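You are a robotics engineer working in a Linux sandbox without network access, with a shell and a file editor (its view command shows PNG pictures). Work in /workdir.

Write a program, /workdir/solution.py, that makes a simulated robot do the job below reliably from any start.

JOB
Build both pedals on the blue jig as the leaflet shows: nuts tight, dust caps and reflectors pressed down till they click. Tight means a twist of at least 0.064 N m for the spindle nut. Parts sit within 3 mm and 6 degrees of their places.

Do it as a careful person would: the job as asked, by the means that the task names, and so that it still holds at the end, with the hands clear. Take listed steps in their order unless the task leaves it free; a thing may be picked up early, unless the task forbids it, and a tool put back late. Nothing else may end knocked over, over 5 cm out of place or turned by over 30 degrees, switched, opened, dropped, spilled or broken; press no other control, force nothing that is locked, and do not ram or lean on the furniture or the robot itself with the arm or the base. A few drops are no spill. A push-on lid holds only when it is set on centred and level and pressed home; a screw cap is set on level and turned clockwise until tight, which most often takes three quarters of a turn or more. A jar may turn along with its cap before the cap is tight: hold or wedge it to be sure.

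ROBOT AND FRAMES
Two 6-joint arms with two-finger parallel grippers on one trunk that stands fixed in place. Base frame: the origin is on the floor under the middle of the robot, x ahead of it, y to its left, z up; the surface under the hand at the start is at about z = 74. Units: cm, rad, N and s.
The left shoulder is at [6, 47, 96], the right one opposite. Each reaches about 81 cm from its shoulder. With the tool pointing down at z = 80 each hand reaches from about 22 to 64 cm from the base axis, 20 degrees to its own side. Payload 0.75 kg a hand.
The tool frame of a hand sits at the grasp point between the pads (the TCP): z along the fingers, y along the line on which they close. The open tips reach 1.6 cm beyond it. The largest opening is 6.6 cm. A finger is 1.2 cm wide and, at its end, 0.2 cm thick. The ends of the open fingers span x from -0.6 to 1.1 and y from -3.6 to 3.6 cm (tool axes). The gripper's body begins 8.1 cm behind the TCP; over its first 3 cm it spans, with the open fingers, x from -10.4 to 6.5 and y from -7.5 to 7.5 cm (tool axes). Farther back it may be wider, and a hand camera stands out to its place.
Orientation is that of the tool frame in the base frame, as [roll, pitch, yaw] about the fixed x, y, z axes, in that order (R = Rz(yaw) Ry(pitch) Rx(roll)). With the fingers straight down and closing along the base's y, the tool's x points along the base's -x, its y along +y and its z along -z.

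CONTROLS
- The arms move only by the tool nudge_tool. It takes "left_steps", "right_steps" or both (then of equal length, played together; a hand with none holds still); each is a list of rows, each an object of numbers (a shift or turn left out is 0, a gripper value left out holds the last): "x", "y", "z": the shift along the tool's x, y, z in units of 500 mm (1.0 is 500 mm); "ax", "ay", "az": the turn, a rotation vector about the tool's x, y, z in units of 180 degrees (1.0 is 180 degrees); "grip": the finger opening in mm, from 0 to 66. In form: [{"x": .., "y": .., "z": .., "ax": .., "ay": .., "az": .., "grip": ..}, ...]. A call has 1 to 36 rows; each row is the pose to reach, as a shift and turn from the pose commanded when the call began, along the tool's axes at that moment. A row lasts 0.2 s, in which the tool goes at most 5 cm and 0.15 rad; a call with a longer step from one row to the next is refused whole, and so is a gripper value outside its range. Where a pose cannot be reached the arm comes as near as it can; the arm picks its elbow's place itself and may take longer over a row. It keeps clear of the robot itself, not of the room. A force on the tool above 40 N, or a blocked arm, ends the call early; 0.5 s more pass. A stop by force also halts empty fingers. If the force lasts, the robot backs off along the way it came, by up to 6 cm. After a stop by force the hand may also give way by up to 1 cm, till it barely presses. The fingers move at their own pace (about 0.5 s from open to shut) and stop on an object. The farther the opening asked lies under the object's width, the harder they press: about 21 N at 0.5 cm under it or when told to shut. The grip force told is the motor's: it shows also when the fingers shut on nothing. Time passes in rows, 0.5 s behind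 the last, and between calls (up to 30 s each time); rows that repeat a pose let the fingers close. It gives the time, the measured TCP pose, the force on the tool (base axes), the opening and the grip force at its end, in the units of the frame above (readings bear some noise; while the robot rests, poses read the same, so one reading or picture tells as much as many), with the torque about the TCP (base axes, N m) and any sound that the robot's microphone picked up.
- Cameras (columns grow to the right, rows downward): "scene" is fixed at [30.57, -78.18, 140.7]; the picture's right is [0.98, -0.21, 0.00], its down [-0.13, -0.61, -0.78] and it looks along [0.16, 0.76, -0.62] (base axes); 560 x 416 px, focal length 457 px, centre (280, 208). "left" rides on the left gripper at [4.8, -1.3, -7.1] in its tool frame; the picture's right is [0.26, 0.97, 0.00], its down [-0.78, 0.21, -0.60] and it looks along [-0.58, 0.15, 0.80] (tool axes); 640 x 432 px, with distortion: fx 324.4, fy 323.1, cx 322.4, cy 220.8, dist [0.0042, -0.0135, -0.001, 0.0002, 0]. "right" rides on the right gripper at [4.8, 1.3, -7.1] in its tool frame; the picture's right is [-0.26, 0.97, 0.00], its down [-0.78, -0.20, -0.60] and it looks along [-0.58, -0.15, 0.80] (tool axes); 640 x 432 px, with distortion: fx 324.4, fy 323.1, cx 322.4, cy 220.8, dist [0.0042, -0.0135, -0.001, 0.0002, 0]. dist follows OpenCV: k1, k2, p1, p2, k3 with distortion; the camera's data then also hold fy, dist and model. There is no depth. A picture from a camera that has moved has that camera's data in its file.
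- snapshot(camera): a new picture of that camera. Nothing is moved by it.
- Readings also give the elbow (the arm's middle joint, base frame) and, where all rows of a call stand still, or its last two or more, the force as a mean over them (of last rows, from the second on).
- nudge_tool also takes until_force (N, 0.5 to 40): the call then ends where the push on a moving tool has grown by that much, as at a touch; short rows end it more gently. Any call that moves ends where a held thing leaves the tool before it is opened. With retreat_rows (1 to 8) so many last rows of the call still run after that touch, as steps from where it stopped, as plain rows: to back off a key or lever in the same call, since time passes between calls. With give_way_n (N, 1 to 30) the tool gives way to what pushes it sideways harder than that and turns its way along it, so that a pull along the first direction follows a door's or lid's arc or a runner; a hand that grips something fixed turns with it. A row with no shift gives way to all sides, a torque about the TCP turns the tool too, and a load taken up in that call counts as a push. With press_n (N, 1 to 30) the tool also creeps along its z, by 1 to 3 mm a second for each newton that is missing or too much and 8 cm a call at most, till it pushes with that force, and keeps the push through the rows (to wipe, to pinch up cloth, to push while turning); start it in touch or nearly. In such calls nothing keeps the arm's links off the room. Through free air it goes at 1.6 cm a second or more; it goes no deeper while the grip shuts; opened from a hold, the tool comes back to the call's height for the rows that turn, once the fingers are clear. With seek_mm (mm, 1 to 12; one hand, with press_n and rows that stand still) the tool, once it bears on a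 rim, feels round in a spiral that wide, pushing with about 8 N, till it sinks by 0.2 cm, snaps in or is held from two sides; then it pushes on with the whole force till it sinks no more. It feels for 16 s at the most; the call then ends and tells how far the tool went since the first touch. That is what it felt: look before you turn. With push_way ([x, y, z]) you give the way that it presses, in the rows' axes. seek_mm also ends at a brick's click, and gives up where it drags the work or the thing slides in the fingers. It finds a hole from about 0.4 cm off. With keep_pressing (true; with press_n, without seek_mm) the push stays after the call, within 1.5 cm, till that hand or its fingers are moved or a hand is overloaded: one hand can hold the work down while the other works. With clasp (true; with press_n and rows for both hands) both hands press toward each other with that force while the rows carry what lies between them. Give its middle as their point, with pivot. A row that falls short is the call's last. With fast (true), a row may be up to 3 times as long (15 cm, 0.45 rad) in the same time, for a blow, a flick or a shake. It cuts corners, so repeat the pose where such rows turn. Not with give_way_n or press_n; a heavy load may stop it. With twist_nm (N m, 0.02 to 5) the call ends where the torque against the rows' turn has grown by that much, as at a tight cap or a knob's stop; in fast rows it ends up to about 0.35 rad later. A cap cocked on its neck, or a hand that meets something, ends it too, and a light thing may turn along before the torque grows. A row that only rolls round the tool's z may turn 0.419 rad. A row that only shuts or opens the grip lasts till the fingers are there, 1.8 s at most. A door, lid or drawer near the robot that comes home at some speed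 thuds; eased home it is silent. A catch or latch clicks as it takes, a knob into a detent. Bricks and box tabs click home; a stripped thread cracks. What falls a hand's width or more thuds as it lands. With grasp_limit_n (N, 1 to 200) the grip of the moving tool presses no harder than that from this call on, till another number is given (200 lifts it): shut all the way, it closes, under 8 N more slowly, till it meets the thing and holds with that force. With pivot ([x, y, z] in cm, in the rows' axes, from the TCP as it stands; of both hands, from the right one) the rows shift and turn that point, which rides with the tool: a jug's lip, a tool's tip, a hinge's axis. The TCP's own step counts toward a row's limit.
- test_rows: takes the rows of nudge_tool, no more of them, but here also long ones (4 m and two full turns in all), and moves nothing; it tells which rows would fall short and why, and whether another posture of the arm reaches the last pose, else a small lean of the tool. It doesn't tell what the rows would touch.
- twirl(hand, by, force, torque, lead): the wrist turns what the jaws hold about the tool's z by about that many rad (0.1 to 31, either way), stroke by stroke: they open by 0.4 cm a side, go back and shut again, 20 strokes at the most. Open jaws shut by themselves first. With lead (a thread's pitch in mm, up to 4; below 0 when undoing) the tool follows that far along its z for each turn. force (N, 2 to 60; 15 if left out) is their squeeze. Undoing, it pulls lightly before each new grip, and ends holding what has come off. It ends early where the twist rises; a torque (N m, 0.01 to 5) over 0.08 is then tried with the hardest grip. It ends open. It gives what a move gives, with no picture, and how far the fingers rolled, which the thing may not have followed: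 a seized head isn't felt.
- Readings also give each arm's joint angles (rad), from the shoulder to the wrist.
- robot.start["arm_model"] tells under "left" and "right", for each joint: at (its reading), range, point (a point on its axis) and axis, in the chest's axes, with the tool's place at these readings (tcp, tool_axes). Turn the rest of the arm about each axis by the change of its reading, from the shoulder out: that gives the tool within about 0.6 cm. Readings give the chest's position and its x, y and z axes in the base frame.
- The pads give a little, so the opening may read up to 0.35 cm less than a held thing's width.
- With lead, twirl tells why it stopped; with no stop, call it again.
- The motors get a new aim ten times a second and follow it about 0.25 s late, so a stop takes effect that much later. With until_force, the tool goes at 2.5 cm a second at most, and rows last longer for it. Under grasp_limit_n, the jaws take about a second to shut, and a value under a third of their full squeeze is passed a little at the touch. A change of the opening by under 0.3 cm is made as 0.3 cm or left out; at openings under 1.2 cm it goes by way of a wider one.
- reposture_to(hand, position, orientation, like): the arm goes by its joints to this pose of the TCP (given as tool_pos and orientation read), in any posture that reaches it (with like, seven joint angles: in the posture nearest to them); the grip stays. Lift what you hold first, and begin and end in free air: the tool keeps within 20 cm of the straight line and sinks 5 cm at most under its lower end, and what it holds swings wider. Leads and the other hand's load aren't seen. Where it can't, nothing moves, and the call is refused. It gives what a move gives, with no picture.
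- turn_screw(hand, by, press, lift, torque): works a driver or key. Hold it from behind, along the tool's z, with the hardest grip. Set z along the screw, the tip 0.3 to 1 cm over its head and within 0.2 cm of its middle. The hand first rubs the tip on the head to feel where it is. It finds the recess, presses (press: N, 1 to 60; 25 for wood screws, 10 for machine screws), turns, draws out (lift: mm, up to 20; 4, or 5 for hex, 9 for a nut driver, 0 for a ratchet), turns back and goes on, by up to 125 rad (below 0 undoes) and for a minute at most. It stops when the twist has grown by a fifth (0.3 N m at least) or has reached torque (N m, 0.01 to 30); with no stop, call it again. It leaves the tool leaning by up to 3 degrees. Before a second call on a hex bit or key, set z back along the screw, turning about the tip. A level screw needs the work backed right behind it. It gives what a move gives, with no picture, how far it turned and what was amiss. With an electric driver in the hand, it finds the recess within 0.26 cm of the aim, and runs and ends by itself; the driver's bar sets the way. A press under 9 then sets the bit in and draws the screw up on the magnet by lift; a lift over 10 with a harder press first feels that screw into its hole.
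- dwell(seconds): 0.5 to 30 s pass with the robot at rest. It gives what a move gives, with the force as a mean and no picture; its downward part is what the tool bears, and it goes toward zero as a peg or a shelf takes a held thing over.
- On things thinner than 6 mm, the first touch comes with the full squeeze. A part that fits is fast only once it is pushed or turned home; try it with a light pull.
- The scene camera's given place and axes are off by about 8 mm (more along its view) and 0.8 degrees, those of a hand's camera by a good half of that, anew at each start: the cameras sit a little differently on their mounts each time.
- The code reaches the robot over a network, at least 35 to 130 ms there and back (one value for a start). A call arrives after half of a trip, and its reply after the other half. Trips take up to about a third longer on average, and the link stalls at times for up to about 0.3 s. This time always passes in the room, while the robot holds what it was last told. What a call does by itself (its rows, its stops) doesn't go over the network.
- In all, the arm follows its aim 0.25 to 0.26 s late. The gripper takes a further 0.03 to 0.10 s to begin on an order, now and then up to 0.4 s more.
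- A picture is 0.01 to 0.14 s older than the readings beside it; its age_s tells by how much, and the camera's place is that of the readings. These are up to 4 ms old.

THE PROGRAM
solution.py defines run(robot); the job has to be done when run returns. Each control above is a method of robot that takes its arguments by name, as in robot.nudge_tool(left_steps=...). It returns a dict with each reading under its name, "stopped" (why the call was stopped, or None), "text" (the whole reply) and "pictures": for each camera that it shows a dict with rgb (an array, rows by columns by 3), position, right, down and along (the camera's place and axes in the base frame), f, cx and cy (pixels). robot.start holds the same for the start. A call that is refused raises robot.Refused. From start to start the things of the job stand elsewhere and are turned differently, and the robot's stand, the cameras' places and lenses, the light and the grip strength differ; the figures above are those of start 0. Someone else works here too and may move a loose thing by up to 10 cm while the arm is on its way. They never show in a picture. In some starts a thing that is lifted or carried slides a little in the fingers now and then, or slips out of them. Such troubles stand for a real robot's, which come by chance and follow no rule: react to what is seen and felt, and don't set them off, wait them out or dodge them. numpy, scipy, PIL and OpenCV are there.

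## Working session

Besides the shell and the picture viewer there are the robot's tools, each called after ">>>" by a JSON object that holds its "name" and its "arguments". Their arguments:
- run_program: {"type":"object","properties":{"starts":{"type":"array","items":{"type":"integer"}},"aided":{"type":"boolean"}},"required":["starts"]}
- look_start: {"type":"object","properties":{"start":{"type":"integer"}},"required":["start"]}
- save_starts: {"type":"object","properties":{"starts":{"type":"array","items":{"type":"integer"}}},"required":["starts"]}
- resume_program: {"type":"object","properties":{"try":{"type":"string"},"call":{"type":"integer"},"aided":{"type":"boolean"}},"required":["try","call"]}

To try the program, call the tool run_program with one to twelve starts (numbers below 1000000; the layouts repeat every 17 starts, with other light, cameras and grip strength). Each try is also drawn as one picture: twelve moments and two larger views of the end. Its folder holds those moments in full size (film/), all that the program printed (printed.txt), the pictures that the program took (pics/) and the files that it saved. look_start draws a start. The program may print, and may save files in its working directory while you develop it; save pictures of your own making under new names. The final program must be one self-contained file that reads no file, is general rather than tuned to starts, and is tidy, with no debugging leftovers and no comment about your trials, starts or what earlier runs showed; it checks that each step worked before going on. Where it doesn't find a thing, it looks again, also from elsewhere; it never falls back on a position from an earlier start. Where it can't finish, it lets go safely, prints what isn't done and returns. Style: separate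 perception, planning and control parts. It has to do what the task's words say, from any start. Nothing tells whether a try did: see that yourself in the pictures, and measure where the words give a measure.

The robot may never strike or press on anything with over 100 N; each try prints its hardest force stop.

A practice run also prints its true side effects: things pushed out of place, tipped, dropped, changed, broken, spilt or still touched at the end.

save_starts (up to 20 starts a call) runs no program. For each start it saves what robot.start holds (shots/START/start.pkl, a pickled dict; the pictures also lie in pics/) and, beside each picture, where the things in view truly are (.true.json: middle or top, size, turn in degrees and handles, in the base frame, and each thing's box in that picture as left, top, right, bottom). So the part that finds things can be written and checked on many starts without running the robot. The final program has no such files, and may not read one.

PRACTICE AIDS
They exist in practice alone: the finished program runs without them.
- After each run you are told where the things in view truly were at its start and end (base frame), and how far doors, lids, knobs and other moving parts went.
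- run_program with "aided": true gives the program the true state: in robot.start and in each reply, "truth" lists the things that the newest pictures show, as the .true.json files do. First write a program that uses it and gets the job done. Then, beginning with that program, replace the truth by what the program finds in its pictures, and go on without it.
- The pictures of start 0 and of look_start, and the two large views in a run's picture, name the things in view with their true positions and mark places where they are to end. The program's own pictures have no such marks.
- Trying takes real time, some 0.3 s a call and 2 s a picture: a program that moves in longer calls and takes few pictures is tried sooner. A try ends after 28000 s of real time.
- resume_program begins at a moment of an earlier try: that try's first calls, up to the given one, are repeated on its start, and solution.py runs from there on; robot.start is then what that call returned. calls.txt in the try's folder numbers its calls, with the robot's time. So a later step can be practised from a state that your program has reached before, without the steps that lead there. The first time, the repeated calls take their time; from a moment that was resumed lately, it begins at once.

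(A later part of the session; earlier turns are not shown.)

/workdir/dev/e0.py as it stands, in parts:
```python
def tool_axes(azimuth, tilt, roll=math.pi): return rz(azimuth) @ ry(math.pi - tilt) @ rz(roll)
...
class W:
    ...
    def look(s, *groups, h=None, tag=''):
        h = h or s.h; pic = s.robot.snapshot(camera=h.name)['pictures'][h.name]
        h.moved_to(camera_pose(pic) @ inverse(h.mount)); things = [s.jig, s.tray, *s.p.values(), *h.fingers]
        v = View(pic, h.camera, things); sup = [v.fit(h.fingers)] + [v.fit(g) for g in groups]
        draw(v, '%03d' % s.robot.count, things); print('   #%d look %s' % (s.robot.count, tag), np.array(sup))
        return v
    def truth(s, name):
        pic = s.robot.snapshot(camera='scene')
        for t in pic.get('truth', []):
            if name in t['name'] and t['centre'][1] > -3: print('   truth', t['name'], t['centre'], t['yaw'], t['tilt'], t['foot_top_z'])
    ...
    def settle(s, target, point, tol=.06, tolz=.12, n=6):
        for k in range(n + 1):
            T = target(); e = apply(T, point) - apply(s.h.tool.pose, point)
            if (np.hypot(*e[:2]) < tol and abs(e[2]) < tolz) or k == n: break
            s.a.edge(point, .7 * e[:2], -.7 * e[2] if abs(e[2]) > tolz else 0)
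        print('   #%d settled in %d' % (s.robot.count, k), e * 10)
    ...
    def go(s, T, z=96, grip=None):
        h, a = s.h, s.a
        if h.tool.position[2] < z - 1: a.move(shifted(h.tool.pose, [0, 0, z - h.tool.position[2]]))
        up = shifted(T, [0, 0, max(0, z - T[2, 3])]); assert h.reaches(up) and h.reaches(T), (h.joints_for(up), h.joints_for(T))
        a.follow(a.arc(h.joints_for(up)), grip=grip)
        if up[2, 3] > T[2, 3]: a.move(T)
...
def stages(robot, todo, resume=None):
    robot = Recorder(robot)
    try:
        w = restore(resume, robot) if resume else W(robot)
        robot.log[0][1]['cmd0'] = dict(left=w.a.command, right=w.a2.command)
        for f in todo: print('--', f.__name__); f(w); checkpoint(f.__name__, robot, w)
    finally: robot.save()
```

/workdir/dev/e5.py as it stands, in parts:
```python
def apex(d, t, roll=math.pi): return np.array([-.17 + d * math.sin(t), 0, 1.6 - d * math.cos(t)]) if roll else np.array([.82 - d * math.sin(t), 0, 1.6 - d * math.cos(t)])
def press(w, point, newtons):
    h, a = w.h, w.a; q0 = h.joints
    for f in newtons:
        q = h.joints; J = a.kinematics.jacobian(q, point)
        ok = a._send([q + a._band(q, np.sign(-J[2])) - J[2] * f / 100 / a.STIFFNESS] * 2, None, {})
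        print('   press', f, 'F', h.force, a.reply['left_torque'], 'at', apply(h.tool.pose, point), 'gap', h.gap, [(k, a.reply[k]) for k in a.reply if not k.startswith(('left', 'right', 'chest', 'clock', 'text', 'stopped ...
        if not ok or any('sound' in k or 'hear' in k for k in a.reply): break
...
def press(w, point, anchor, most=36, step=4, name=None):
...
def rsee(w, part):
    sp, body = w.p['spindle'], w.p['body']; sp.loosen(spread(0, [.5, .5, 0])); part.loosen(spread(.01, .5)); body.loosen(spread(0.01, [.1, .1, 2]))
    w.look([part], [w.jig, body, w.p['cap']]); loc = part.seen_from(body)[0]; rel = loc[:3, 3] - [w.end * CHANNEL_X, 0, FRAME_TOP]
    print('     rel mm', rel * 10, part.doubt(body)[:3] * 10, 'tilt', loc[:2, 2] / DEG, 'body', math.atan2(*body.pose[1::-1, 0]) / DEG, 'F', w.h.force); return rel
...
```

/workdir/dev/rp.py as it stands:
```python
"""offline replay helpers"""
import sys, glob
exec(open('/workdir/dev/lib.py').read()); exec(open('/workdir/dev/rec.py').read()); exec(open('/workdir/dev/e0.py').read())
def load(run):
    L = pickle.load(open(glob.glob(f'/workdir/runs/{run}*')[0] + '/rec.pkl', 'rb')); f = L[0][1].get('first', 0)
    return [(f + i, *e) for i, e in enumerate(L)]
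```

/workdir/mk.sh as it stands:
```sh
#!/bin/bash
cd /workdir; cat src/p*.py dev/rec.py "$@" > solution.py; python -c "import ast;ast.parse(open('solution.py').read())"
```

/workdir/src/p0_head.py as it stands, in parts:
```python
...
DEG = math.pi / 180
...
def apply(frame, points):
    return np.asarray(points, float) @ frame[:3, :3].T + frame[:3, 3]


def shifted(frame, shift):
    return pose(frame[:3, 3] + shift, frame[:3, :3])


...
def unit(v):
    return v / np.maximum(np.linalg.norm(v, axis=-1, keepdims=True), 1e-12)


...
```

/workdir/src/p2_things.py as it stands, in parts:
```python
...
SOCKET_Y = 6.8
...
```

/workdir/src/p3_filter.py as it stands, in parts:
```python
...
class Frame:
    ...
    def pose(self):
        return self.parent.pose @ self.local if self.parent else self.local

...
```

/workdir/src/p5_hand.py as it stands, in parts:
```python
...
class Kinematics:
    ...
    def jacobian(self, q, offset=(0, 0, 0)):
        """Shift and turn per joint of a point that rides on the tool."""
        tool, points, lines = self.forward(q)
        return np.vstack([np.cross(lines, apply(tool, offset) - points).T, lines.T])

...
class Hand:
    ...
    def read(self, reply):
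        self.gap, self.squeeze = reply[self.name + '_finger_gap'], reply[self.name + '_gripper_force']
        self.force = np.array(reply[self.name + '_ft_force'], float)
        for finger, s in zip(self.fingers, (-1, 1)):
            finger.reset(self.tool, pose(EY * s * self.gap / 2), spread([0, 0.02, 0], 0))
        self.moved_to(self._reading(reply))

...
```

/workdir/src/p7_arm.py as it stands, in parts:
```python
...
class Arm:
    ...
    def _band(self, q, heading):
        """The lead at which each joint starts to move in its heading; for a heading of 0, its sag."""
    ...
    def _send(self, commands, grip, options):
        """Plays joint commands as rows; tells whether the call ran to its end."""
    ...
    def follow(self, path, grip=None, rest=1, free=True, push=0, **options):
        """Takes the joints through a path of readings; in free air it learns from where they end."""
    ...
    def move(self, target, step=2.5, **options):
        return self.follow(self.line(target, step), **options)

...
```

```bash
cd /workdir; head -16 runs/029_start7/printed.txt | cut -c1-200; python dev/vs.py 029 3 0.95 r801 808 819 826 828 832 840 845 r845
```

```text
-- cap_on
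   press 0 F [-0.3 -1.3  6.7] off [-1.18 -0.85  0.41] gap 2.54 None
   press 4 F [ 0.5 -0.8 11. ] off [-0.37 -0.77  0.25] gap 2.54 None
   press 8 F [ 0.6 -0.9 14.7] off [-0.57 -0.03 -0.17] gap 2.54 None
   press 12 F [ 0.3 -0.6 19.4] off [-0.67 -0.04 -0.26] gap 2.5 None
   press 16 F [ 0.4 -1.5 21.1] off [-0.67  0.06 -0.37] gap 2.54 None
   press 20 F [ 0.  -1.5 26.2] off [-0.67 -0.08 -0.74] gap 2.54 None
   press 24 F [ 0.  -0.2 28.1] off [-0.77  0.03 -0.87] gap 2.54 None
   #795 STOP stopped in row 1 (left hand): the force on the tool passed its limit at 40 N (the readings are from after the stop); the commanded pose is now the measured one
   press 28 F [ 2.9 -2.6  1.8] off [-2.29  0.94 -9.89] gap 2.46 None
   truth dust cap [54.0, 7.7, 87.4] -42.0 0 [86.4, 88.4]
   truth dust cap [61.4, 5.1, 75.0] -65.0 0 [74.0, 76.0]
   #801 look  [0.8  0.75 0.85]
     rel mm [  0.11   0.23 -12.07] tilt [0.47 1.7 ] sp [-0.79 -0.47] F [ 0.9 -0.5 -3.8]
== checkpoint cap_on call 801
-- reflector
```

View /workdir/tmp/a.png

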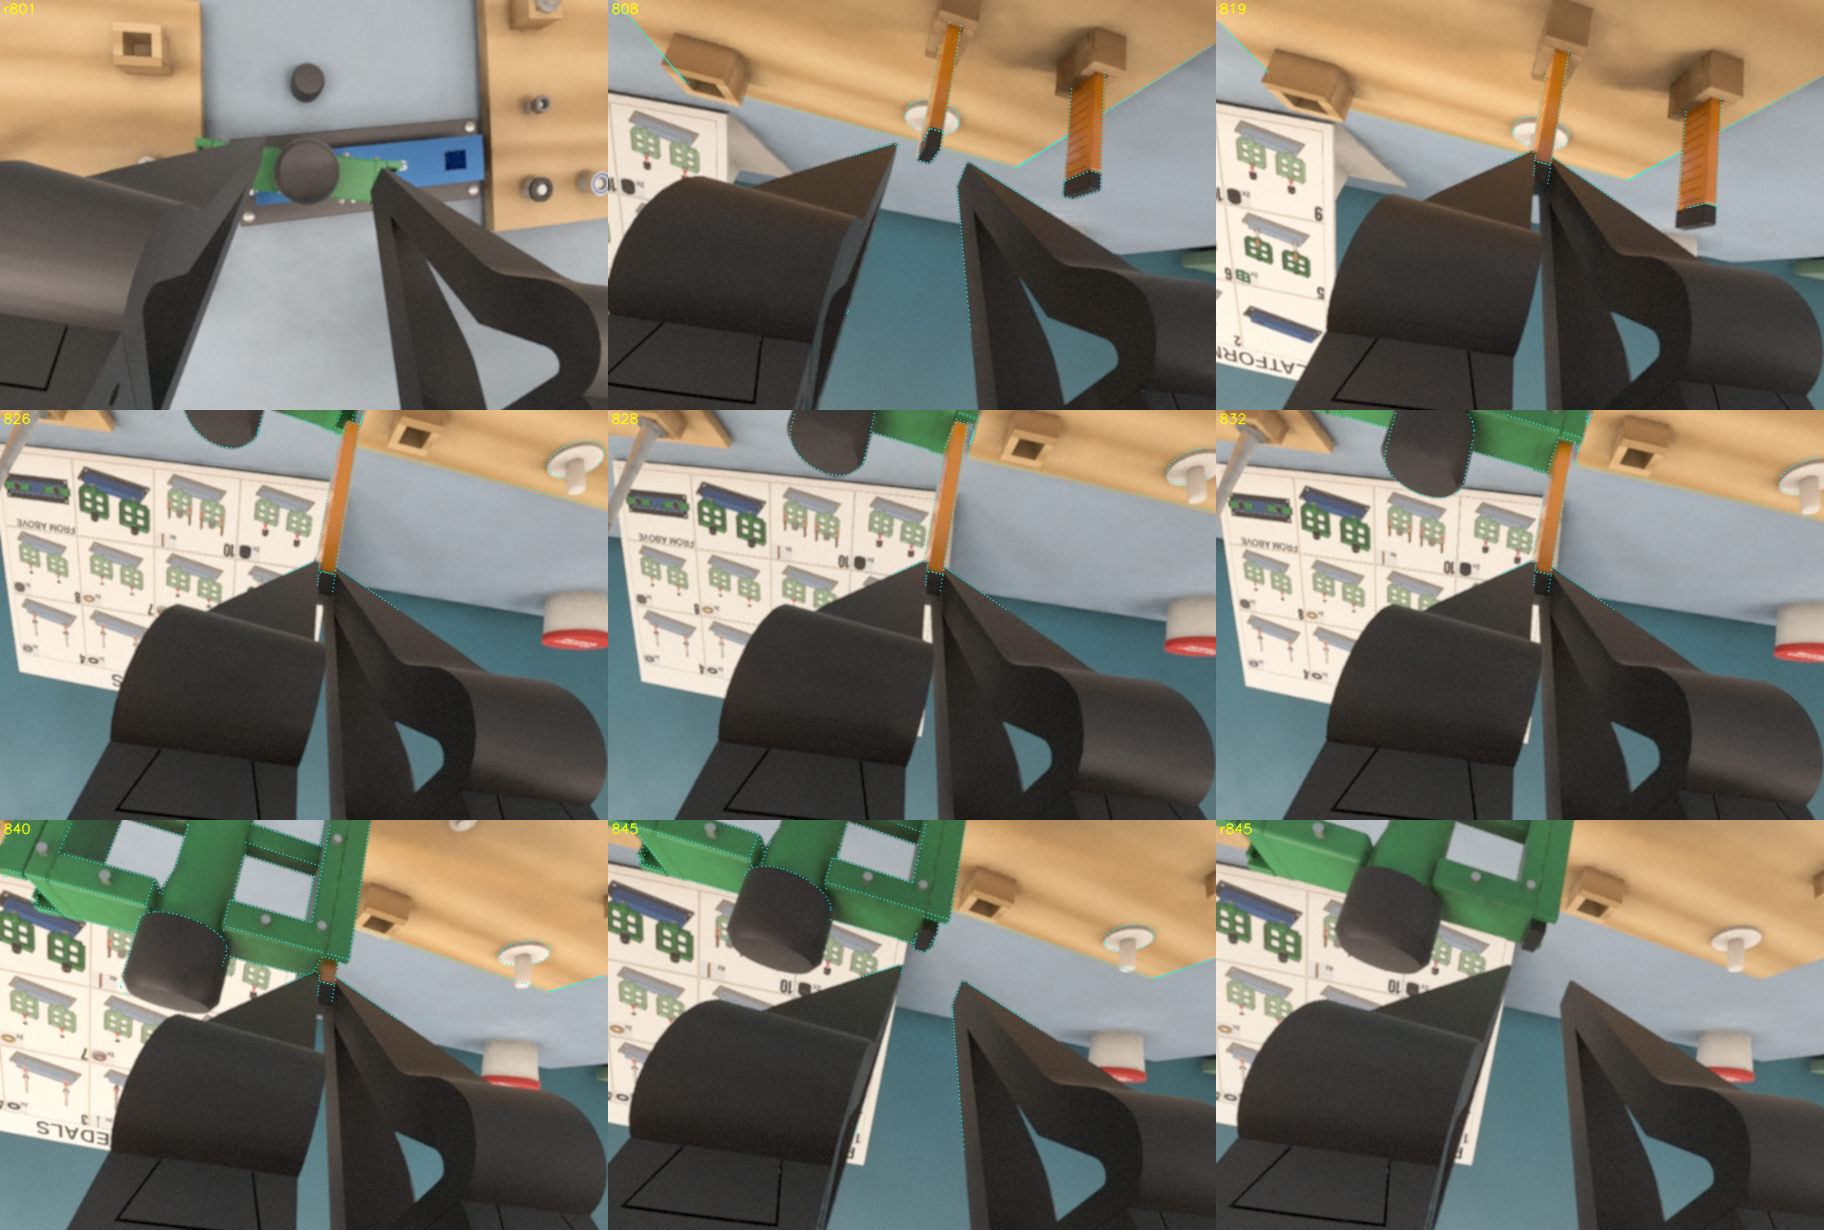

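```bash
cd /workdir
cat >> dev/e5.py <<'E'
def tap(w, top, name, t=42 * DEG):
    h, a = w.h, w.a; pt = apex(0, t, 0); R = h.tool.pose[:3, :3]; tgt = lambda z: pose(top() + [0, 0, z] - R @ pt, R)
    a.move(shifted(h.tool.pose, [0, 0, max(0, top()[2] + 1.2 - apply(h.tool.pose, pt)[2])]), grip=0); a.move(tgt(1)); a.move(tgt(.3), step=.4); w.settle(lambda: tgt(.3), pt, .08, .2); rsee(w, w.p['reflector 1'])
    a.move(tgt(-.3), step=.3, free=False); print(h.force, apply(h.tool.pose, pt) - top())
    press(w, pt, np.r_[top()[:2], apply(h.tool.pose, pt)[2]], step=3, name=name); a.move(tgt(1.5)); w.truth(name); rsee(w, w.p['reflector 1'])
def taps(w):
    w.truth = lambda n: [print('   truth', t['name'], t['centre'], t['yaw'], t['tilt'], t['foot_top_z']) for t in w.robot.snapshot(camera='scene')['truth'] if n in t['name'] and 6 < t['centre'][1] < 15]
    tap(w, lambda: apply(w.p['reflector 1'].pose, [0, 0, 6.2]), 'reflector')
    tap(w, lambda: apply(w.p['cap'].pose, [0, 0, 2]), 'cap'); del w.truth
def run(robot): stages(robot, [taps], '/workdir/runs/029_start7/ck_reflector_in.pkl')
E
./mk.sh dev/e0.py dev/e3.py dev/e5.py
```

```text
(no output)
```

>>> {"name": "resume_program", "arguments": {"try": "029_start7", "call": 846, "aided": true}}

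```text
start 7: the program ran to its end; ended at 1045 s after 72 calls; force stops 1, the hardest at 40 N; side effects: none; picture: runs/030_start7/film.png
truly, at the start (base frame, cm): pedal spindle middle [63.8, 16.9, 81.7], turned -97.0 degrees; dust seal middle [48.7, 18.7, 76.4], turned -97.0 degrees; inner bearing middle [49.4, 24.5, 76.5], turned -97.0 degrees; pedal body middle [50.5, 46.3, 78.4], turned -74.0 degrees; outer bearing middle [50.1, 30.3, 76.5], turned -97.0 degrees; spindle washer middle [50.8, 36.0, 76.4], turned -97.0 degrees; pedal spindle middle [65.9, -14.3, 81.7], turned -91.0 degrees; dust seal middle [50.7, -14.1, 76.4], turned -91.0 degrees; inner bearing middle [50.6, -19.9, 76.5], turned -91.0 degrees; pedal body middle [55.3, -40.2, 78.4], turned 56.0 degrees; outer bearing middle [50.5, -25.7, 76.5], turned -91.0 degrees; spindle washer middle [50.5, -31.5, 76.4], turned -91.0 degrees; spindle nut middle [55.9, 17.9, 76.6], turned -97.0 degrees; dust cap middle [40.9, 16.4, 75.0], turned -35.0 degrees; pedal reflector middle [57.3, 29.6, 78.5], turned -97.0 degrees; pedal reflector middle [58.0, 35.4, 78.5], turned -97.0 degrees
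truly, at the end (base frame, cm): pedal body middle [54.0, 7.8, 82.2], turned -95.0 degrees; pedal spindle middle [65.9, -14.3, 81.7], turned -91.0 degrees; dust seal middle [50.7, -14.1, 76.4], turned -91.0 degrees; inner bearing middle [50.6, -19.9, 76.5], turned -91.0 degrees; pedal body middle [55.3, -40.2, 78.4], turned 56.0 degrees; outer bearing middle [50.5, -25.7, 76.5], turned -91.0 degrees; spindle washer middle [50.5, -31.5, 76.4], turned -91.0 degrees; dust cap middle [54.0, 7.8, 87.3], turned -36.0 degrees; pedal reflector middle [54.4, 12.0, 83.3], turned -95.0 degrees; pedal reflector middle [58.1, 35.1, 78.5], turned -97.0 degrees; spindle nut middle [57.9, -14.2, 76.6], turned -91.0 degrees; dust cap middle [61.4, 5.1, 75.0], turned -65.0 degrees; pedal reflector middle [57.7, -26.0, 78.5], turned -91.0 degrees; pedal reflector middle [57.7, -31.8, 78.5], turned -91.0 degrees; pedal parts board middle [57.8, 26.3, 76.2], turned -97.0 degrees; leaflet middle [84.2, -8.5, 87.3], turned -88.0 degrees
95.0 1 [80.1, 86.3]
   press 6 F [-0.2  6.9 11.8] off [ 0.56  1.   -1.61] gap 0.0 None
   truth pedal reflector [54.3, 12.0, 83.3] -95.0 1 [80.2, 86.4]
   press 9 F [ 0.4  5.5 13.4] off [ 0.46  1.3  -1.81] gap 0.0 None
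   truth pedal reflector [54.3, 12.1, 83.2] -95.0 1 [80.1, 86.4]
   press 12 F [ 0.6  4.4 17.1] off [ 0.46  1.41 -1.92] gap 0.0 None
   truth pedal reflector [54.3, 12.1, 83.2] -95.0 1 [80.1, 86.3]
   press 15 F [ 0.   5.8 20.3] off [ 0.45  2.03 -2.23] gap 0.0 None
   truth pedal reflector [54.3, 12.1, 83.2] -95.0 1 [80.1, 86.3]
   press 18 F [ 0.4  7.4 20.8] off [ 0.85  2.1  -2.32] gap 0.0 None
   truth pedal reflector [54.3, 12.1, 83.2] -95.0 1 [80.1, 86.3]
   press 21 F [-2.9  9.6 24.3] off [ 1.02  3.29 -2.64] gap 0.0 None
   truth pedal reflector [54.4, 12.2, 83.2] -95.0 2 [80.1, 86.3]
   press 21 F [ 0.7  8.2 24. ] off [ 2.22  3.13 -2.81] gap 0.0 None
   truth pedal reflector [54.4, 12.2, 83.2] -95.0 2 [80.1, 86.3]
   truth pedal reflector [54.4, 12.0, 83.3] -95.0 0 [80.2, 86.4]
   #893 look  [0.89 0.7  0.75]
     rel mm [  0.08  -0.2  -57.8 ] [0.48 0.52 0.48] tilt [ 0.09 -1.76] body -94.76398609148329 F [ 1.  -1.6 -2.3]
   #898 settled in 2 [ 0.48 -0.17  1.12]
   #899 look  [0.4  0.75 0.82]
     rel mm [  0.07   0.   -58.4 ] [0.49 0.51 0.39] tilt [ 0.72 -1.15] body -95.0018493755297 F [-1.4  1.5  4.1]
[ 0.9 -1.   6.7] [-0.03 -0.28  0.18]
   press 0 F [ 0.8 -1.2  5.7] off [-0.18 -2.26 -0.02] gap 0.0 None
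   truth dust cap [54.4, 7.8, 87.4] -36.0 2 [86.3, 88.5]
   press 3 F [ 1.9 -3.9  9.8] off [-0.38 -1.35 -0.33] gap 0.0 None
   truth dust cap [54.3, 7.8, 87.4] -36.0 1 [86.3, 88.4]
   press 6 F [ 1.2 -2.5 12.5] off [-2.52 -1.55 -0.69] gap 0.0 None
   truth dust cap [54.1, 7.8, 87.4] -36.0 0 [86.3, 88.4]
   press 6 F [-0.7 -2.  12.4] off [-2.62 -1.55 -0.59] gap 0.0 None
   truth dust cap [54.1, 7.8, 87.4] -36.0 0 [86.3, 88.4]
   press 6 F [ 1.8 -3.7 12.7] off [ 0.02 -0.79 -0.33] gap 0.0 None
   truth dust cap [54.4, 7.9, 87.4] -36.0 2 [86.3, 88.5]
   press 9 F [-2.2 -0.1 13.7] off [-0.43  1.1  -1.08] gap 0.0 None
   truth dust cap [54.4, 8.1, 87.3] -36.0 2 [86.3, 88.4]
   #913 heard: snap
   press 12 F [-1.  -1.5 17. ] off [-0.21  0.63 -1.47] gap 0.0 snap
   truth dust cap [54.4, 8.0, 87.3] -36.0 2 [86.2, 88.4]
   truth dust cap [54.0, 7.8, 87.3] -36.0 0 [86.2, 88.3]
   #918 look  [0.62 0.73 0.73]
     rel mm [  0.09   0.05 -58.37] [0.5  0.51 0.39] tilt [ 0.86 -0.9 ] body -95.33430989653826 F [ 1.7 -0.4 -2. ]
== checkpoint taps call 918
```

```bash
cd /workdir; head -42 runs/030_start7/printed.txt | cut -c1-170; python dev/vs.py 030 4 3 $(ls runs/030_start7/v | sed 's/.jpg//' | sed '1s/$/:260,70,150,120/') $(ls runs/030_start7/v | sed 's/.jpg//;s/^/r/')
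```

```text
-- taps
   #855 settled in 6 [-1.02  0.37 -3.71]
   #856 look  [0.71 0.71 0.77]
     rel mm [ -0.01   0.01 -57.95] [0.48 0.51 0.5 ] tilt [-0.22 -0.01] body -94.13719902531501 F [ 4.7 -4.3 -0.9]
[-0.4  0.7  4.4] [0.19 0.05 0.05]
   press 3 F [-0.6  1.3  4.9] off [ 1.63  2.85 -0.96] gap 0.0 None
   truth pedal reflector [54.4, 12.2, 83.3] -95.0 2 [80.2, 86.4]
   press 3 F [ 1.8 -0.1  6.3] off [ 1.96  3.43 -1.37] gap 0.0 None
   truth pedal reflector [54.4, 12.3, 83.2] -95.0 2 [80.1, 86.3]
   press 3 F [-0.4  2.4  6.7] off [ 1.61  4.24 -2.39] gap 0.0 None
   truth pedal reflector [54.4, 12.3, 83.2] -95.0 3 [80.0, 86.3]
   press 3 F [1.6 1.4 7.4] off [ 1.83  3.8  -2.38] gap 0.0 None
   truth pedal reflector [54.4, 12.3, 83.2] -95.0 2 [80.1, 86.3]
   press 3 F [1.9 2.  9.5] off [ 2.14  2.83 -2.26] gap 0.0 None
   truth pedal reflector [54.5, 12.2, 83.2] -95.0 2 [80.1, 86.3]
   press 3 F [1.9 2.2 8.4] off [ 2.23  2.63 -2.15] gap 0.0 None
   truth pedal reflector [54.5, 12.2, 83.2] -95.0 2 [80.1, 86.3]
   press 3 F [0.3 2.6 7.9] off [ 2.14  2.35 -1.96] gap 0.0 None
   truth pedal reflector [54.4, 12.1, 83.2] -95.0 2 [80.1, 86.3]
   press 3 F [-0.9  4.7  8.6] off [ 1.31  2.3  -2.29] gap 0.0 None
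   truth pedal reflector [54.4, 12.1, 83.2] -95.0 1 [80.1, 86.3]
   press 3 F [ 1.   4.4 10.2] off [ 1.01  1.9  -2.2 ] gap 0.0 None
   truth pedal reflector [54.4, 12.1, 83.2] -95.0 1 [80.1, 86.3]
   press 6 F [-0.2  6.9 11.8] off [ 0.56  1.   -1.61] gap 0.0 None
   truth pedal reflector [54.3, 12.0, 83.3] -95.0 1 [80.2, 86.4]
   press 9 F [ 0.4  5.5 13.4] off [ 0.46  1.3  -1.81] gap 0.0 None
   truth pedal reflector [54.3, 12.1, 83.2] -95.0 1 [80.1, 86.4]
   press 12 F [ 0.6  4.4 17.1] off [ 0.46  1.41 -1.92] gap 0.0 None
   truth pedal reflector [54.3, 12.1, 83.2] -95.0 1 [80.1, 86.3]
   press 15 F [ 0.   5.8 20.3] off [ 0.45  2.03 -2.23] gap 0.0 None
   truth pedal reflector [54.3, 12.1, 83.2] -95.0 1 [80.1, 86.3]
   press 18 F [ 0.4  7.4 20.8] off [ 0.85  2.1  -2.32] gap 0.0 None
   truth pedal reflector [54.3, 12.1, 83.2] -95.0 1 [80.1, 86.3]
   press 21 F [-2.9  9.6 24.3] off [ 1.02  3.29 -2.64] gap 0.0 None
   truth pedal reflector [54.4, 12.2, 83.2] -95.0 2 [80.1, 86.3]
   press 21 F [ 0.7  8.2 24. ] off [ 2.22  3.13 -2.81] gap 0.0 None
   truth pedal reflector [54.4, 12.2, 83.2] -95.0 2 [80.1, 86.3]
   truth pedal reflector [54.4, 12.0, 83.3] -95.0 0 [80.2, 86.4]
   #893 look  [0.89 0.7  0.75]
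     rel mm [  0.08  -0.2  -57.8 ] [0.48 0.52 0.48] tilt [ 0.09 -1.76] body -94.76398609148329 F [ 1.  -1.6 -2.3]
   #898 settled in 2 [ 0.48 -0.17  1.12]
   #899 look  [0.4  0.75 0.82]
```

View /workdir/tmp/a.png

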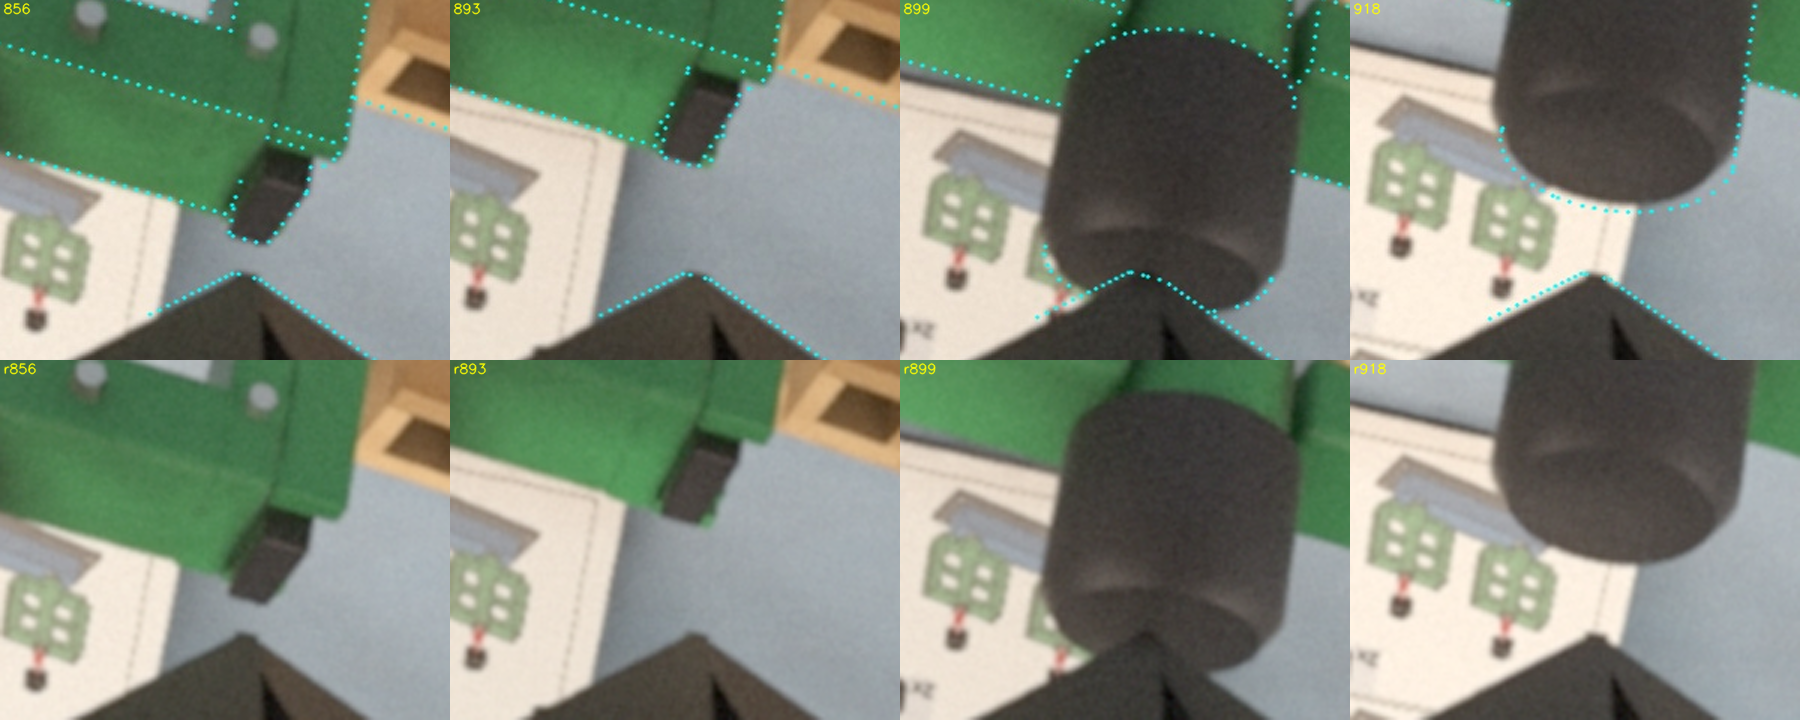

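```bash
cd /workdir; cat >> dev/e5.py <<'E'
def press(w, point, anchor, most=37, step=4, name=None):
    h, a = w.h, w.a; q = h.joints; J = a.kinematics.jacobian(q, point); side = np.zeros(2); heard = False
    way = apply(w.jig.pose, [0, SOCKET_Y, 1.2]) - anchor; way = unit(way * [.8, .8, 1]); tau = way @ J[:3]; base = q + a._band(q, np.sign(tau))
    cols = J[:2] * [1, 0, 0.15, 0.4, 1, 0]; sw = (cols.T @ np.linalg.inv(cols @ cols.T + np.eye(2))) * np.array([1, 0, 0.15, 0.4, 1, 0])[:, None]
    f = 0; K = np.array([100.0, 260.0, 285.0, 77.0, 120.0, 10.0])
    for k in range(16):
        e = (anchor - apply(h.tool.pose, point))[:2]; side += .6 * e
        if np.hypot(*e) < .45: f += min(step, most - np.linalg.norm(h.force))
        ok = a._send([base + tau * f / 100 / K + sw @ side], None, {}); heard = 'heard' in a.reply
        print('   press %.0f' % f, 'F', h.force, 'off', (apply(h.tool.pose, point) - anchor) * 10, 'side', side, 'waist', (a.commanded - h.joints)[0] * 1e3, J[:3, 0] @ h.force / 100, a.reply.get('heard'))
        if name: w.truth(name)
        if not ok or heard or np.linalg.norm(h.force) > most - 1: break
    a.follow([q], free=False); return heard
def taps(w):
    w.truth = lambda n: [print('   truth', t['name'], t['centre'], t['yaw'], t['tilt'], t['foot_top_z']) for t in w.robot.snapshot(camera='scene')['truth'] if n in t['name'] and 6 < t['centre'][1] < 15]
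    tap(w, lambda: apply(w.p['reflector 1'].pose, [0, 0, 6.2]), 'reflector'); del w.truth
def run(robot): stages(robot, [taps], '/workdir/runs/030_start7/ck_taps.pkl')
E
./mk.sh dev/e0.py dev/e3.py dev/e5.py
```

```text
(no output)
```

>>> {"name": "resume_program", "arguments": {"try": "030_start7", "call": 918, "aided": true}}

```text
start 7: the program ran to its end; ended at 1067 s after 39 calls; force stops 0; side effects: none; picture: runs/031_start7/film.png
truly, at the start (base frame, cm): pedal spindle middle [63.8, 16.9, 81.7], turned -97.0 degrees; dust seal middle [48.7, 18.7, 76.4], turned -97.0 degrees; inner bearing middle [49.4, 24.5, 76.5], turned -97.0 degrees; pedal body middle [50.5, 46.3, 78.4], turned -74.0 degrees; outer bearing middle [50.1, 30.3, 76.5], turned -97.0 degrees; spindle washer middle [50.8, 36.0, 76.4], turned -97.0 degrees; pedal spindle middle [65.9, -14.3, 81.7], turned -91.0 degrees; dust seal middle [50.7, -14.1, 76.4], turned -91.0 degrees; inner bearing middle [50.6, -19.9, 76.5], turned -91.0 degrees; pedal body middle [55.3, -40.2, 78.4], turned 56.0 degrees; outer bearing middle [50.5, -25.7, 76.5], turned -91.0 degrees; spindle washer middle [50.5, -31.5, 76.4], turned -91.0 degrees; spindle nut middle [55.9, 17.9, 76.6], turned -97.0 degrees; dust cap middle [40.9, 16.4, 75.0], turned -35.0 degrees; pedal reflector middle [57.3, 29.6, 78.5], turned -97.0 degrees; pedal reflector middle [58.0, 35.4, 78.5], turned -97.0 degrees
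truly, at the end (base frame, cm): pedal body middle [54.0, 7.7, 82.2], turned -99.0 degrees; pedal spindle middle [65.9, -14.3, 81.7], turned -91.0 degrees; dust seal middle [50.7, -14.1, 76.4], turned -91.0 degrees; inner bearing middle [50.6, -19.9, 76.5], turned -91.0 degrees; pedal body middle [55.3, -40.2, 78.4], turned 56.0 degrees; outer bearing middle [50.5, -25.7, 76.5], turned -91.0 degrees; spindle washer middle [50.5, -31.5, 76.4], turned -91.0 degrees; dust cap middle [54.0, 7.7, 87.3], turned -40.0 degrees; pedal reflector middle [54.7, 12.0, 83.3], turned -99.0 degrees; pedal reflector middle [58.1, 35.1, 78.5], turned -97.0 degrees; spindle nut middle [57.9, -14.2, 76.6], turned -91.0 degrees; dust cap middle [61.4, 5.1, 75.0], turned -65.0 degrees; pedal reflector middle [57.7, -26.0, 78.5], turned -91.0 degrees; pedal reflector middle [57.7, -31.8, 78.5], turned -91.0 degrees; pedal parts board middle [57.8, 26.3, 76.2], turned -97.0 degrees; leaflet middle [84.2, -8.5, 87.3], turned -88.0 degrees
0 3 [80.0, 86.3]
   press 9 F [-0.5  5.9 13.4] off [ 1.89  4.04 -1.43] side [-0.32 -0.58] waist 25.73184839591014 -2.717430582635942 None
   truth pedal reflector [54.7, 12.3, 83.1] -98.0 3 [80.0, 86.3]
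   press 12 F [-0.9  6.6 15.1] off [ 3.13  3.47 -1.2 ] side [-0.43 -0.82] waist 35.6043836695189 -2.923002885146145 None
   truth pedal reflector [54.8, 12.2, 83.2] -98.0 3 [80.0, 86.3]
   press 12 F [ 0.   7.  15.9] off [ 3.03  3.49 -1.21] side [-0.62 -1.03] waist 40.440243688796954 -3.427513717708918 None
   truth pedal reflector [54.8, 12.2, 83.2] -98.0 3 [80.0, 86.3]
   press 12 F [-1.   6.7 15.7] off [ 3.03  3.59 -1.21] side [-0.8  -1.24] waist 45.49735223730966 -2.9376725995125295 None
   truth pedal reflector [54.8, 12.2, 83.1] -98.0 3 [80.0, 86.3]
   press 12 F [-0.5  7.4 16.6] off [ 2.93  3.49 -1.21] side [-0.98 -1.45] waist 50.16181144599774 -3.451897807859282 None
   truth pedal reflector [54.8, 12.2, 83.2] -99.0 3 [80.0, 86.3]
   press 12 F [ 1.   6.8 17.2] off [ 2.31  3.2  -1.23] side [-1.16 -1.66] waist 53.75212627062442 -3.672532427497527 None
   truth pedal reflector [54.7, 12.2, 83.2] -99.0 2 [80.0, 86.3]
   press 15 F [-0.3  8.4 19.3] off [ 1.4   2.83 -1.05] side [-1.3  -1.86] waist 59.737207208571675 -4.0101321593051855 None
   truth pedal reflector [54.7, 12.2, 83.2] -99.0 2 [80.1, 86.3]
   press 18 F [ 2.3  7.6 22.8] off [ 1.22  2.41 -0.95] side [-1.38 -2.03] waist 66.09646886118503 -4.510080256047212 None
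   truth pedal reflector [54.7, 12.1, 83.2] -99.0 2 [80.1, 86.3]
   press 21 F [ 2.2  8.  26.3] off [ 1.12  1.88 -0.75] side [-1.45 -2.17] waist 72.2470266063896 -4.671643415458264 None
   truth pedal reflector [54.7, 12.1, 83.2] -99.0 1 [80.1, 86.3]
   press 24 F [ 0.5 11.5 28.5] off [ 1.23  1.53 -0.64] side [-1.52 -2.28] waist 79.08095361644696 -5.802389229954797 None
   truth pedal reflector [54.7, 12.0, 83.2] -99.0 1 [80.1, 86.3]
   press 27 F [ 1.7 12.  31.4] off [ 1.04  1.36 -0.55] side [-1.59 -2.37] waist 84.43012516419823 -6.458748846144642 None
   truth pedal reflector [54.7, 12.0, 83.2] -99.0 1 [80.1, 86.3]
   press 30 F [ 3.  11.2 34.1] off [ 0.94  1.46 -0.65] side [-1.66 -2.46] waist 90.66596468891386 -6.512864967789431 None
   truth pedal reflector [54.7, 12.0, 83.2] -99.0 1 [80.1, 86.3]
   truth pedal reflector [54.7, 12.0, 83.3] -99.0 0 [80.2, 86.4]
   #957 look  [0.71 0.74 0.74]
     rel mm [  0.05   0.17 -58.58] [0.51 0.52 0.37] tilt [ 0.22 -1.15] body -98.83364101170123 F [-0.3 -0.5 -1.9]
== checkpoint taps call 957
```

```bash
cd /workdir; head -14 runs/031_start7/printed.txt | cut -c1-170; python - <<'E'
exec(open('/workdir/dev/rp.py').read())
for r in ('029','030','031'):
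  for n,name,kw,o in load(r)[1:]:
    ex=[(k,o[k]) for k in o if not k.startswith(('left','right','chest','clock','text','stopped','pictures','truth','stops so'))]
    if ex: print(r,n,ex)
E
ls tmp | head -50
```

```text
-- taps
   #923 settled in 2 [ 0.31 -0.04  1.87]
   #924 look  [0.55 0.51 0.81]
     rel mm [  0.06   0.18 -58.56] [0.51 0.51 0.38] tilt [ 0.23 -1.12] body -96.28309609597666 F [ 1.8 -1.3 -0.4]
[ 0.3 -0.3  3.7] [ 0.17  0.2  -0.03]
   press 3 F [-1.1  2.9  7.7] off [ 1.9   3.53 -0.82] side [-0.1  -0.12] waist 8.595353285861695 -1.0427275282982302 None
   truth pedal reflector [54.7, 12.3, 83.2] -97.0 3 [80.0, 86.3]
   press 6 F [-0.6  1.8  9.2] off [ 1.68  4.13 -1.13] side [-0.22 -0.33] waist 17.339619009418715 -0.675592066376975 None
   truth pedal reflector [54.7, 12.3, 83.1] -97.0 3 [80.0, 86.3]
   press 9 F [-0.5  5.9 13.4] off [ 1.89  4.04 -1.43] side [-0.32 -0.58] waist 25.73184839591014 -2.717430582635942 None
   truth pedal reflector [54.7, 12.3, 83.1] -98.0 3 [80.0, 86.3]
   press 12 F [-0.9  6.6 15.1] off [ 3.13  3.47 -1.2 ] side [-0.43 -0.82] waist 35.6043836695189 -2.923002885146145 None
   truth pedal reflector [54.8, 12.2, 83.2] -98.0 3 [80.0, 86.3]
   press 12 F [ 0.   7.  15.9] off [ 3.03  3.49 -1.21] side [-0.62 -1.03] waist 40.440243688796954 -3.427513717708918 None
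029 800 [('taken', '')]
029 801 [('taken', '')]
029 806 [('taken', '')]
029 808 [('taken', '')]
029 814 [('taken', '')]
029 819 [('taken', '')]
029 821 [('taken', '')]
029 822 [('taken', '')]
029 826 [('taken', '')]
029 828 [('taken', '')]
029 832 [('taken', '')]
029 834 [('taken', '')]
029 836 [('taken', '')]
029 838 [('taken', '')]
029 840 [('taken', '')]
029 841 [('taken', '')]
029 843 [('taken', '')]
029 845 [('taken', '')]
029 846 [('taken', '')]
030 856 [('taken', '')]
030 859 [('taken', '')]
030 861 [('taken', '')]
030 863 [('taken', '')]
030 865 [('taken', '')]
030 867 [('taken', '')]
030 869 [('taken', '')]
030 871 [('taken', '')]
030 873 [('taken', '')]
030 875 [('taken', '')]
030 877 [('taken', '')]
030 879 [('taken', '')]
030 881 [('taken', '')]
030 883 [('taken', '')]
030 885 [('taken', '')]
030 887 [('taken', '')]
030 889 [('taken', '')]
030 892 [('taken', '')]
030 893 [('taken', '')]
030 899 [('taken', '')]
030 902 [('taken', '')]
030 904 [('taken', '')]
030 906 [('taken', '')]
030 908 [('taken', '')]
030 910 [('taken', '')]
030 912 [('taken', '')]
030 913 [('heard', 'snap')]
030 914 [('taken', '')]
030 917 [('taken', '')]
030 918 [('taken', '')]
031 924 [('taken', '')]
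031 927 [('taken', '')]
031 929 [('taken', '')]
031 931 [('taken', '')]
031 933 [('taken', '')]
031 935 [('taken', '')]
031 937 [('taken', '')]
031 939 [('taken', '')]
031 941 [('taken', '')]
031 943 [('taken', '')]
031 945 [('taken', '')]
031 947 [('taken', '')]
031 949 [('taken', '')]
031 951 [('taken', '')]
031 953 [('taken', '')]
031 956 [('taken', '')]
031 957 [('taken', '')]
a.png
b.pkl
b.png
kin009.pkl
leaf.png
left0.png
left1.png
r031.png
r034.png
r037.png
r041.png
r047.png
r050.png
r053.png
right0.png
right1.png
scenes0.png
scenes1.png
scenes2.png
```

View /workdir/tmp/leaf.png

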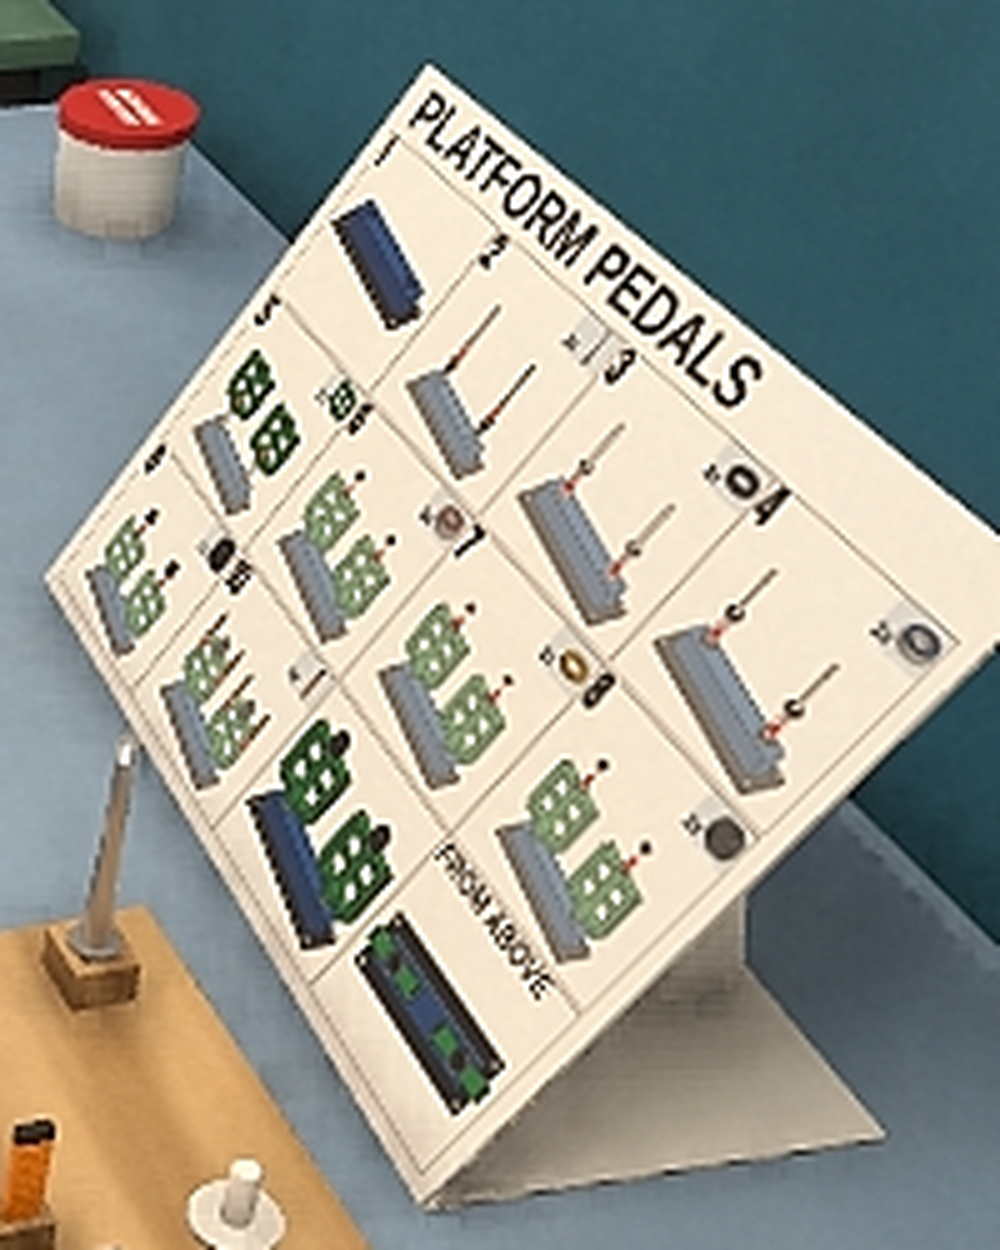

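```bash
cd /workdir; cat > dev/e6.py <<'E'
def aim(w, at, azimuth, elevation, dist, roll=0, h=None):
    """tool pose whose camera looks at a point"""
    h = h or w.h; R = tool_axes(azimuth, (90 - elevation - 35 if roll == 0 else 90 - elevation + 35) * DEG, roll); cam = R @ h.mount[:3, 2]
    return pose(at - dist * cam - R @ h.mount[:3, 3], R)
def side(w):
    h, a = w.h, w.a; at = np.array([54.5, 12.3, 83])
    a.move(shifted(h.tool.pose, [0, 6, 4]), grip=6.6)
    for az, el, d in ((-85, 25, 15), (-60, 20, 15), (-105, 25, 15)):
        a.move(aim(w, at, az * DEG, el, d)); w.look([w.jig, w.p['body']])
    for az, el, d in ((-60, 20, 14), (40, 20, 14)):
        a.move(shifted(h.tool.pose, [0, 0, 4])); w.go(aim(w, w.p['reflector 2'].position + [0, 0, 4], az * DEG, el, d), z=92); w.look([w.tray, w.p['reflector 2']])
    w.go(aim(w, np.array([80, -6, 84]), -25 * DEG, 20, 26), z=97); w.look()
def run(robot): stages(robot, [side], '/workdir/runs/031_start7/ck_taps.pkl')
E
./mk.sh dev/e0.py dev/e3.py dev/e5.py dev/e6.py
```

```text
(no output)
```

>>> {"name": "resume_program", "arguments": {"try": "031_start7", "call": 957, "aided": true}}

```text
start 7: the program crashed; ended at 1103 s after 19 calls; force stops 0; side effects: none; picture: runs/032_start7/film.png
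truly, at the start (base frame, cm): pedal spindle middle [63.8, 16.9, 81.7], turned -97.0 degrees; dust seal middle [48.7, 18.7, 76.4], turned -97.0 degrees; inner bearing middle [49.4, 24.5, 76.5], turned -97.0 degrees; pedal body middle [50.5, 46.3, 78.4], turned -74.0 degrees; outer bearing middle [50.1, 30.3, 76.5], turned -97.0 degrees; spindle washer middle [50.8, 36.0, 76.4], turned -97.0 degrees; pedal spindle middle [65.9, -14.3, 81.7], turned -91.0 degrees; dust seal middle [50.7, -14.1, 76.4], turned -91.0 degrees; inner bearing middle [50.6, -19.9, 76.5], turned -91.0 degrees; pedal body middle [55.3, -40.2, 78.4], turned 56.0 degrees; outer bearing middle [50.5, -25.7, 76.5], turned -91.0 degrees; spindle washer middle [50.5, -31.5, 76.4], turned -91.0 degrees; spindle nut middle [55.9, 17.9, 76.6], turned -97.0 degrees; dust cap middle [40.9, 16.4, 75.0], turned -35.0 degrees; pedal reflector middle [57.3, 29.6, 78.5], turned -97.0 degrees; pedal reflector middle [58.0, 35.4, 78.5], turned -97.0 degrees
truly, at the end (base frame, cm): pedal body middle [54.0, 7.7, 82.2], turned -99.0 degrees; pedal spindle middle [65.9, -14.3, 81.7], turned -91.0 degrees; dust seal middle [50.7, -14.1, 76.4], turned -91.0 degrees; inner bearing middle [50.6, -19.9, 76.5], turned -91.0 degrees; pedal body middle [55.3, -40.2, 78.4], turned 56.0 degrees; outer bearing middle [50.5, -25.7, 76.5], turned -91.0 degrees; spindle washer middle [50.5, -31.5, 76.4], turned -91.0 degrees; dust cap middle [54.0, 7.7, 87.3], turned -40.0 degrees; pedal reflector middle [58.1, 35.1, 78.5], turned -97.0 degrees; spindle nut middle [57.9, -14.2, 76.6], turned -91.0 degrees; dust cap middle [61.4, 5.1, 75.0], turned -65.0 degrees; pedal reflector middle [57.7, -26.0, 78.5], turned -91.0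 degrees; pedal reflector middle [57.7, -31.8, 78.5], turned -91.0 degrees; pedal parts board middle [57.8, 26.3, 76.2], turned -97.0 degrees; pedal parts board middle [58.6, -23.0, 76.2], turned -91.0 degrees
-- side
   #960 look  [0.97 0.76]
   #962 look  [0.85 0.82]
   #964 look  [0.88 0.8 ]
   #969 look  [0.95 0.93]
   #975 look  [0.92 0.93]
Traceback (most recent call last):
  File "solution.py", line 1128, in run
    def run(robot): stages(robot, [side], '/workdir/runs/031_start7/ck_taps.pkl')
                    ~~~~~~^^^^^^^^^^^^^^^^^^^^^^^^^^^^^^^^^^^^^^^^^^^^^^^^^^^^^^^
  File "solution.py", line 986, in stages
    for f in todo: print('--', f.__name__); f(w); checkpoint(f.__name__, robot, w)
                                            ~^^^
  File "solution.py", line 1127, in side
    w.go(aim(w, np.array([80, -6, 84]), -25 * DEG, 20, 26), z=97); w.look()
    ~~~~^^^^^^^^^^^^^^^^^^^^^^^^^^^^^^^^^^^^^^^^^^^^^^^^^^^^^^^^^
  File "solution.py", line 973, in go
    up = shifted(T, [0, 0, max(0, z - T[2, 3])]); assert h.reaches(up) and h.reaches(T), (h.joints_for(up), h.joints_for(T))
                                                         ^^^^^^^^^^^^^^^^^^^^^^^^^^^^^^
AssertionError: (array([ 0.73,  1.11,  0.2 , -0.17,  1.27,  0.26]), array([ 0.73,  1.22,  0.2 , -0.18,  1.16,  0.28]))
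```

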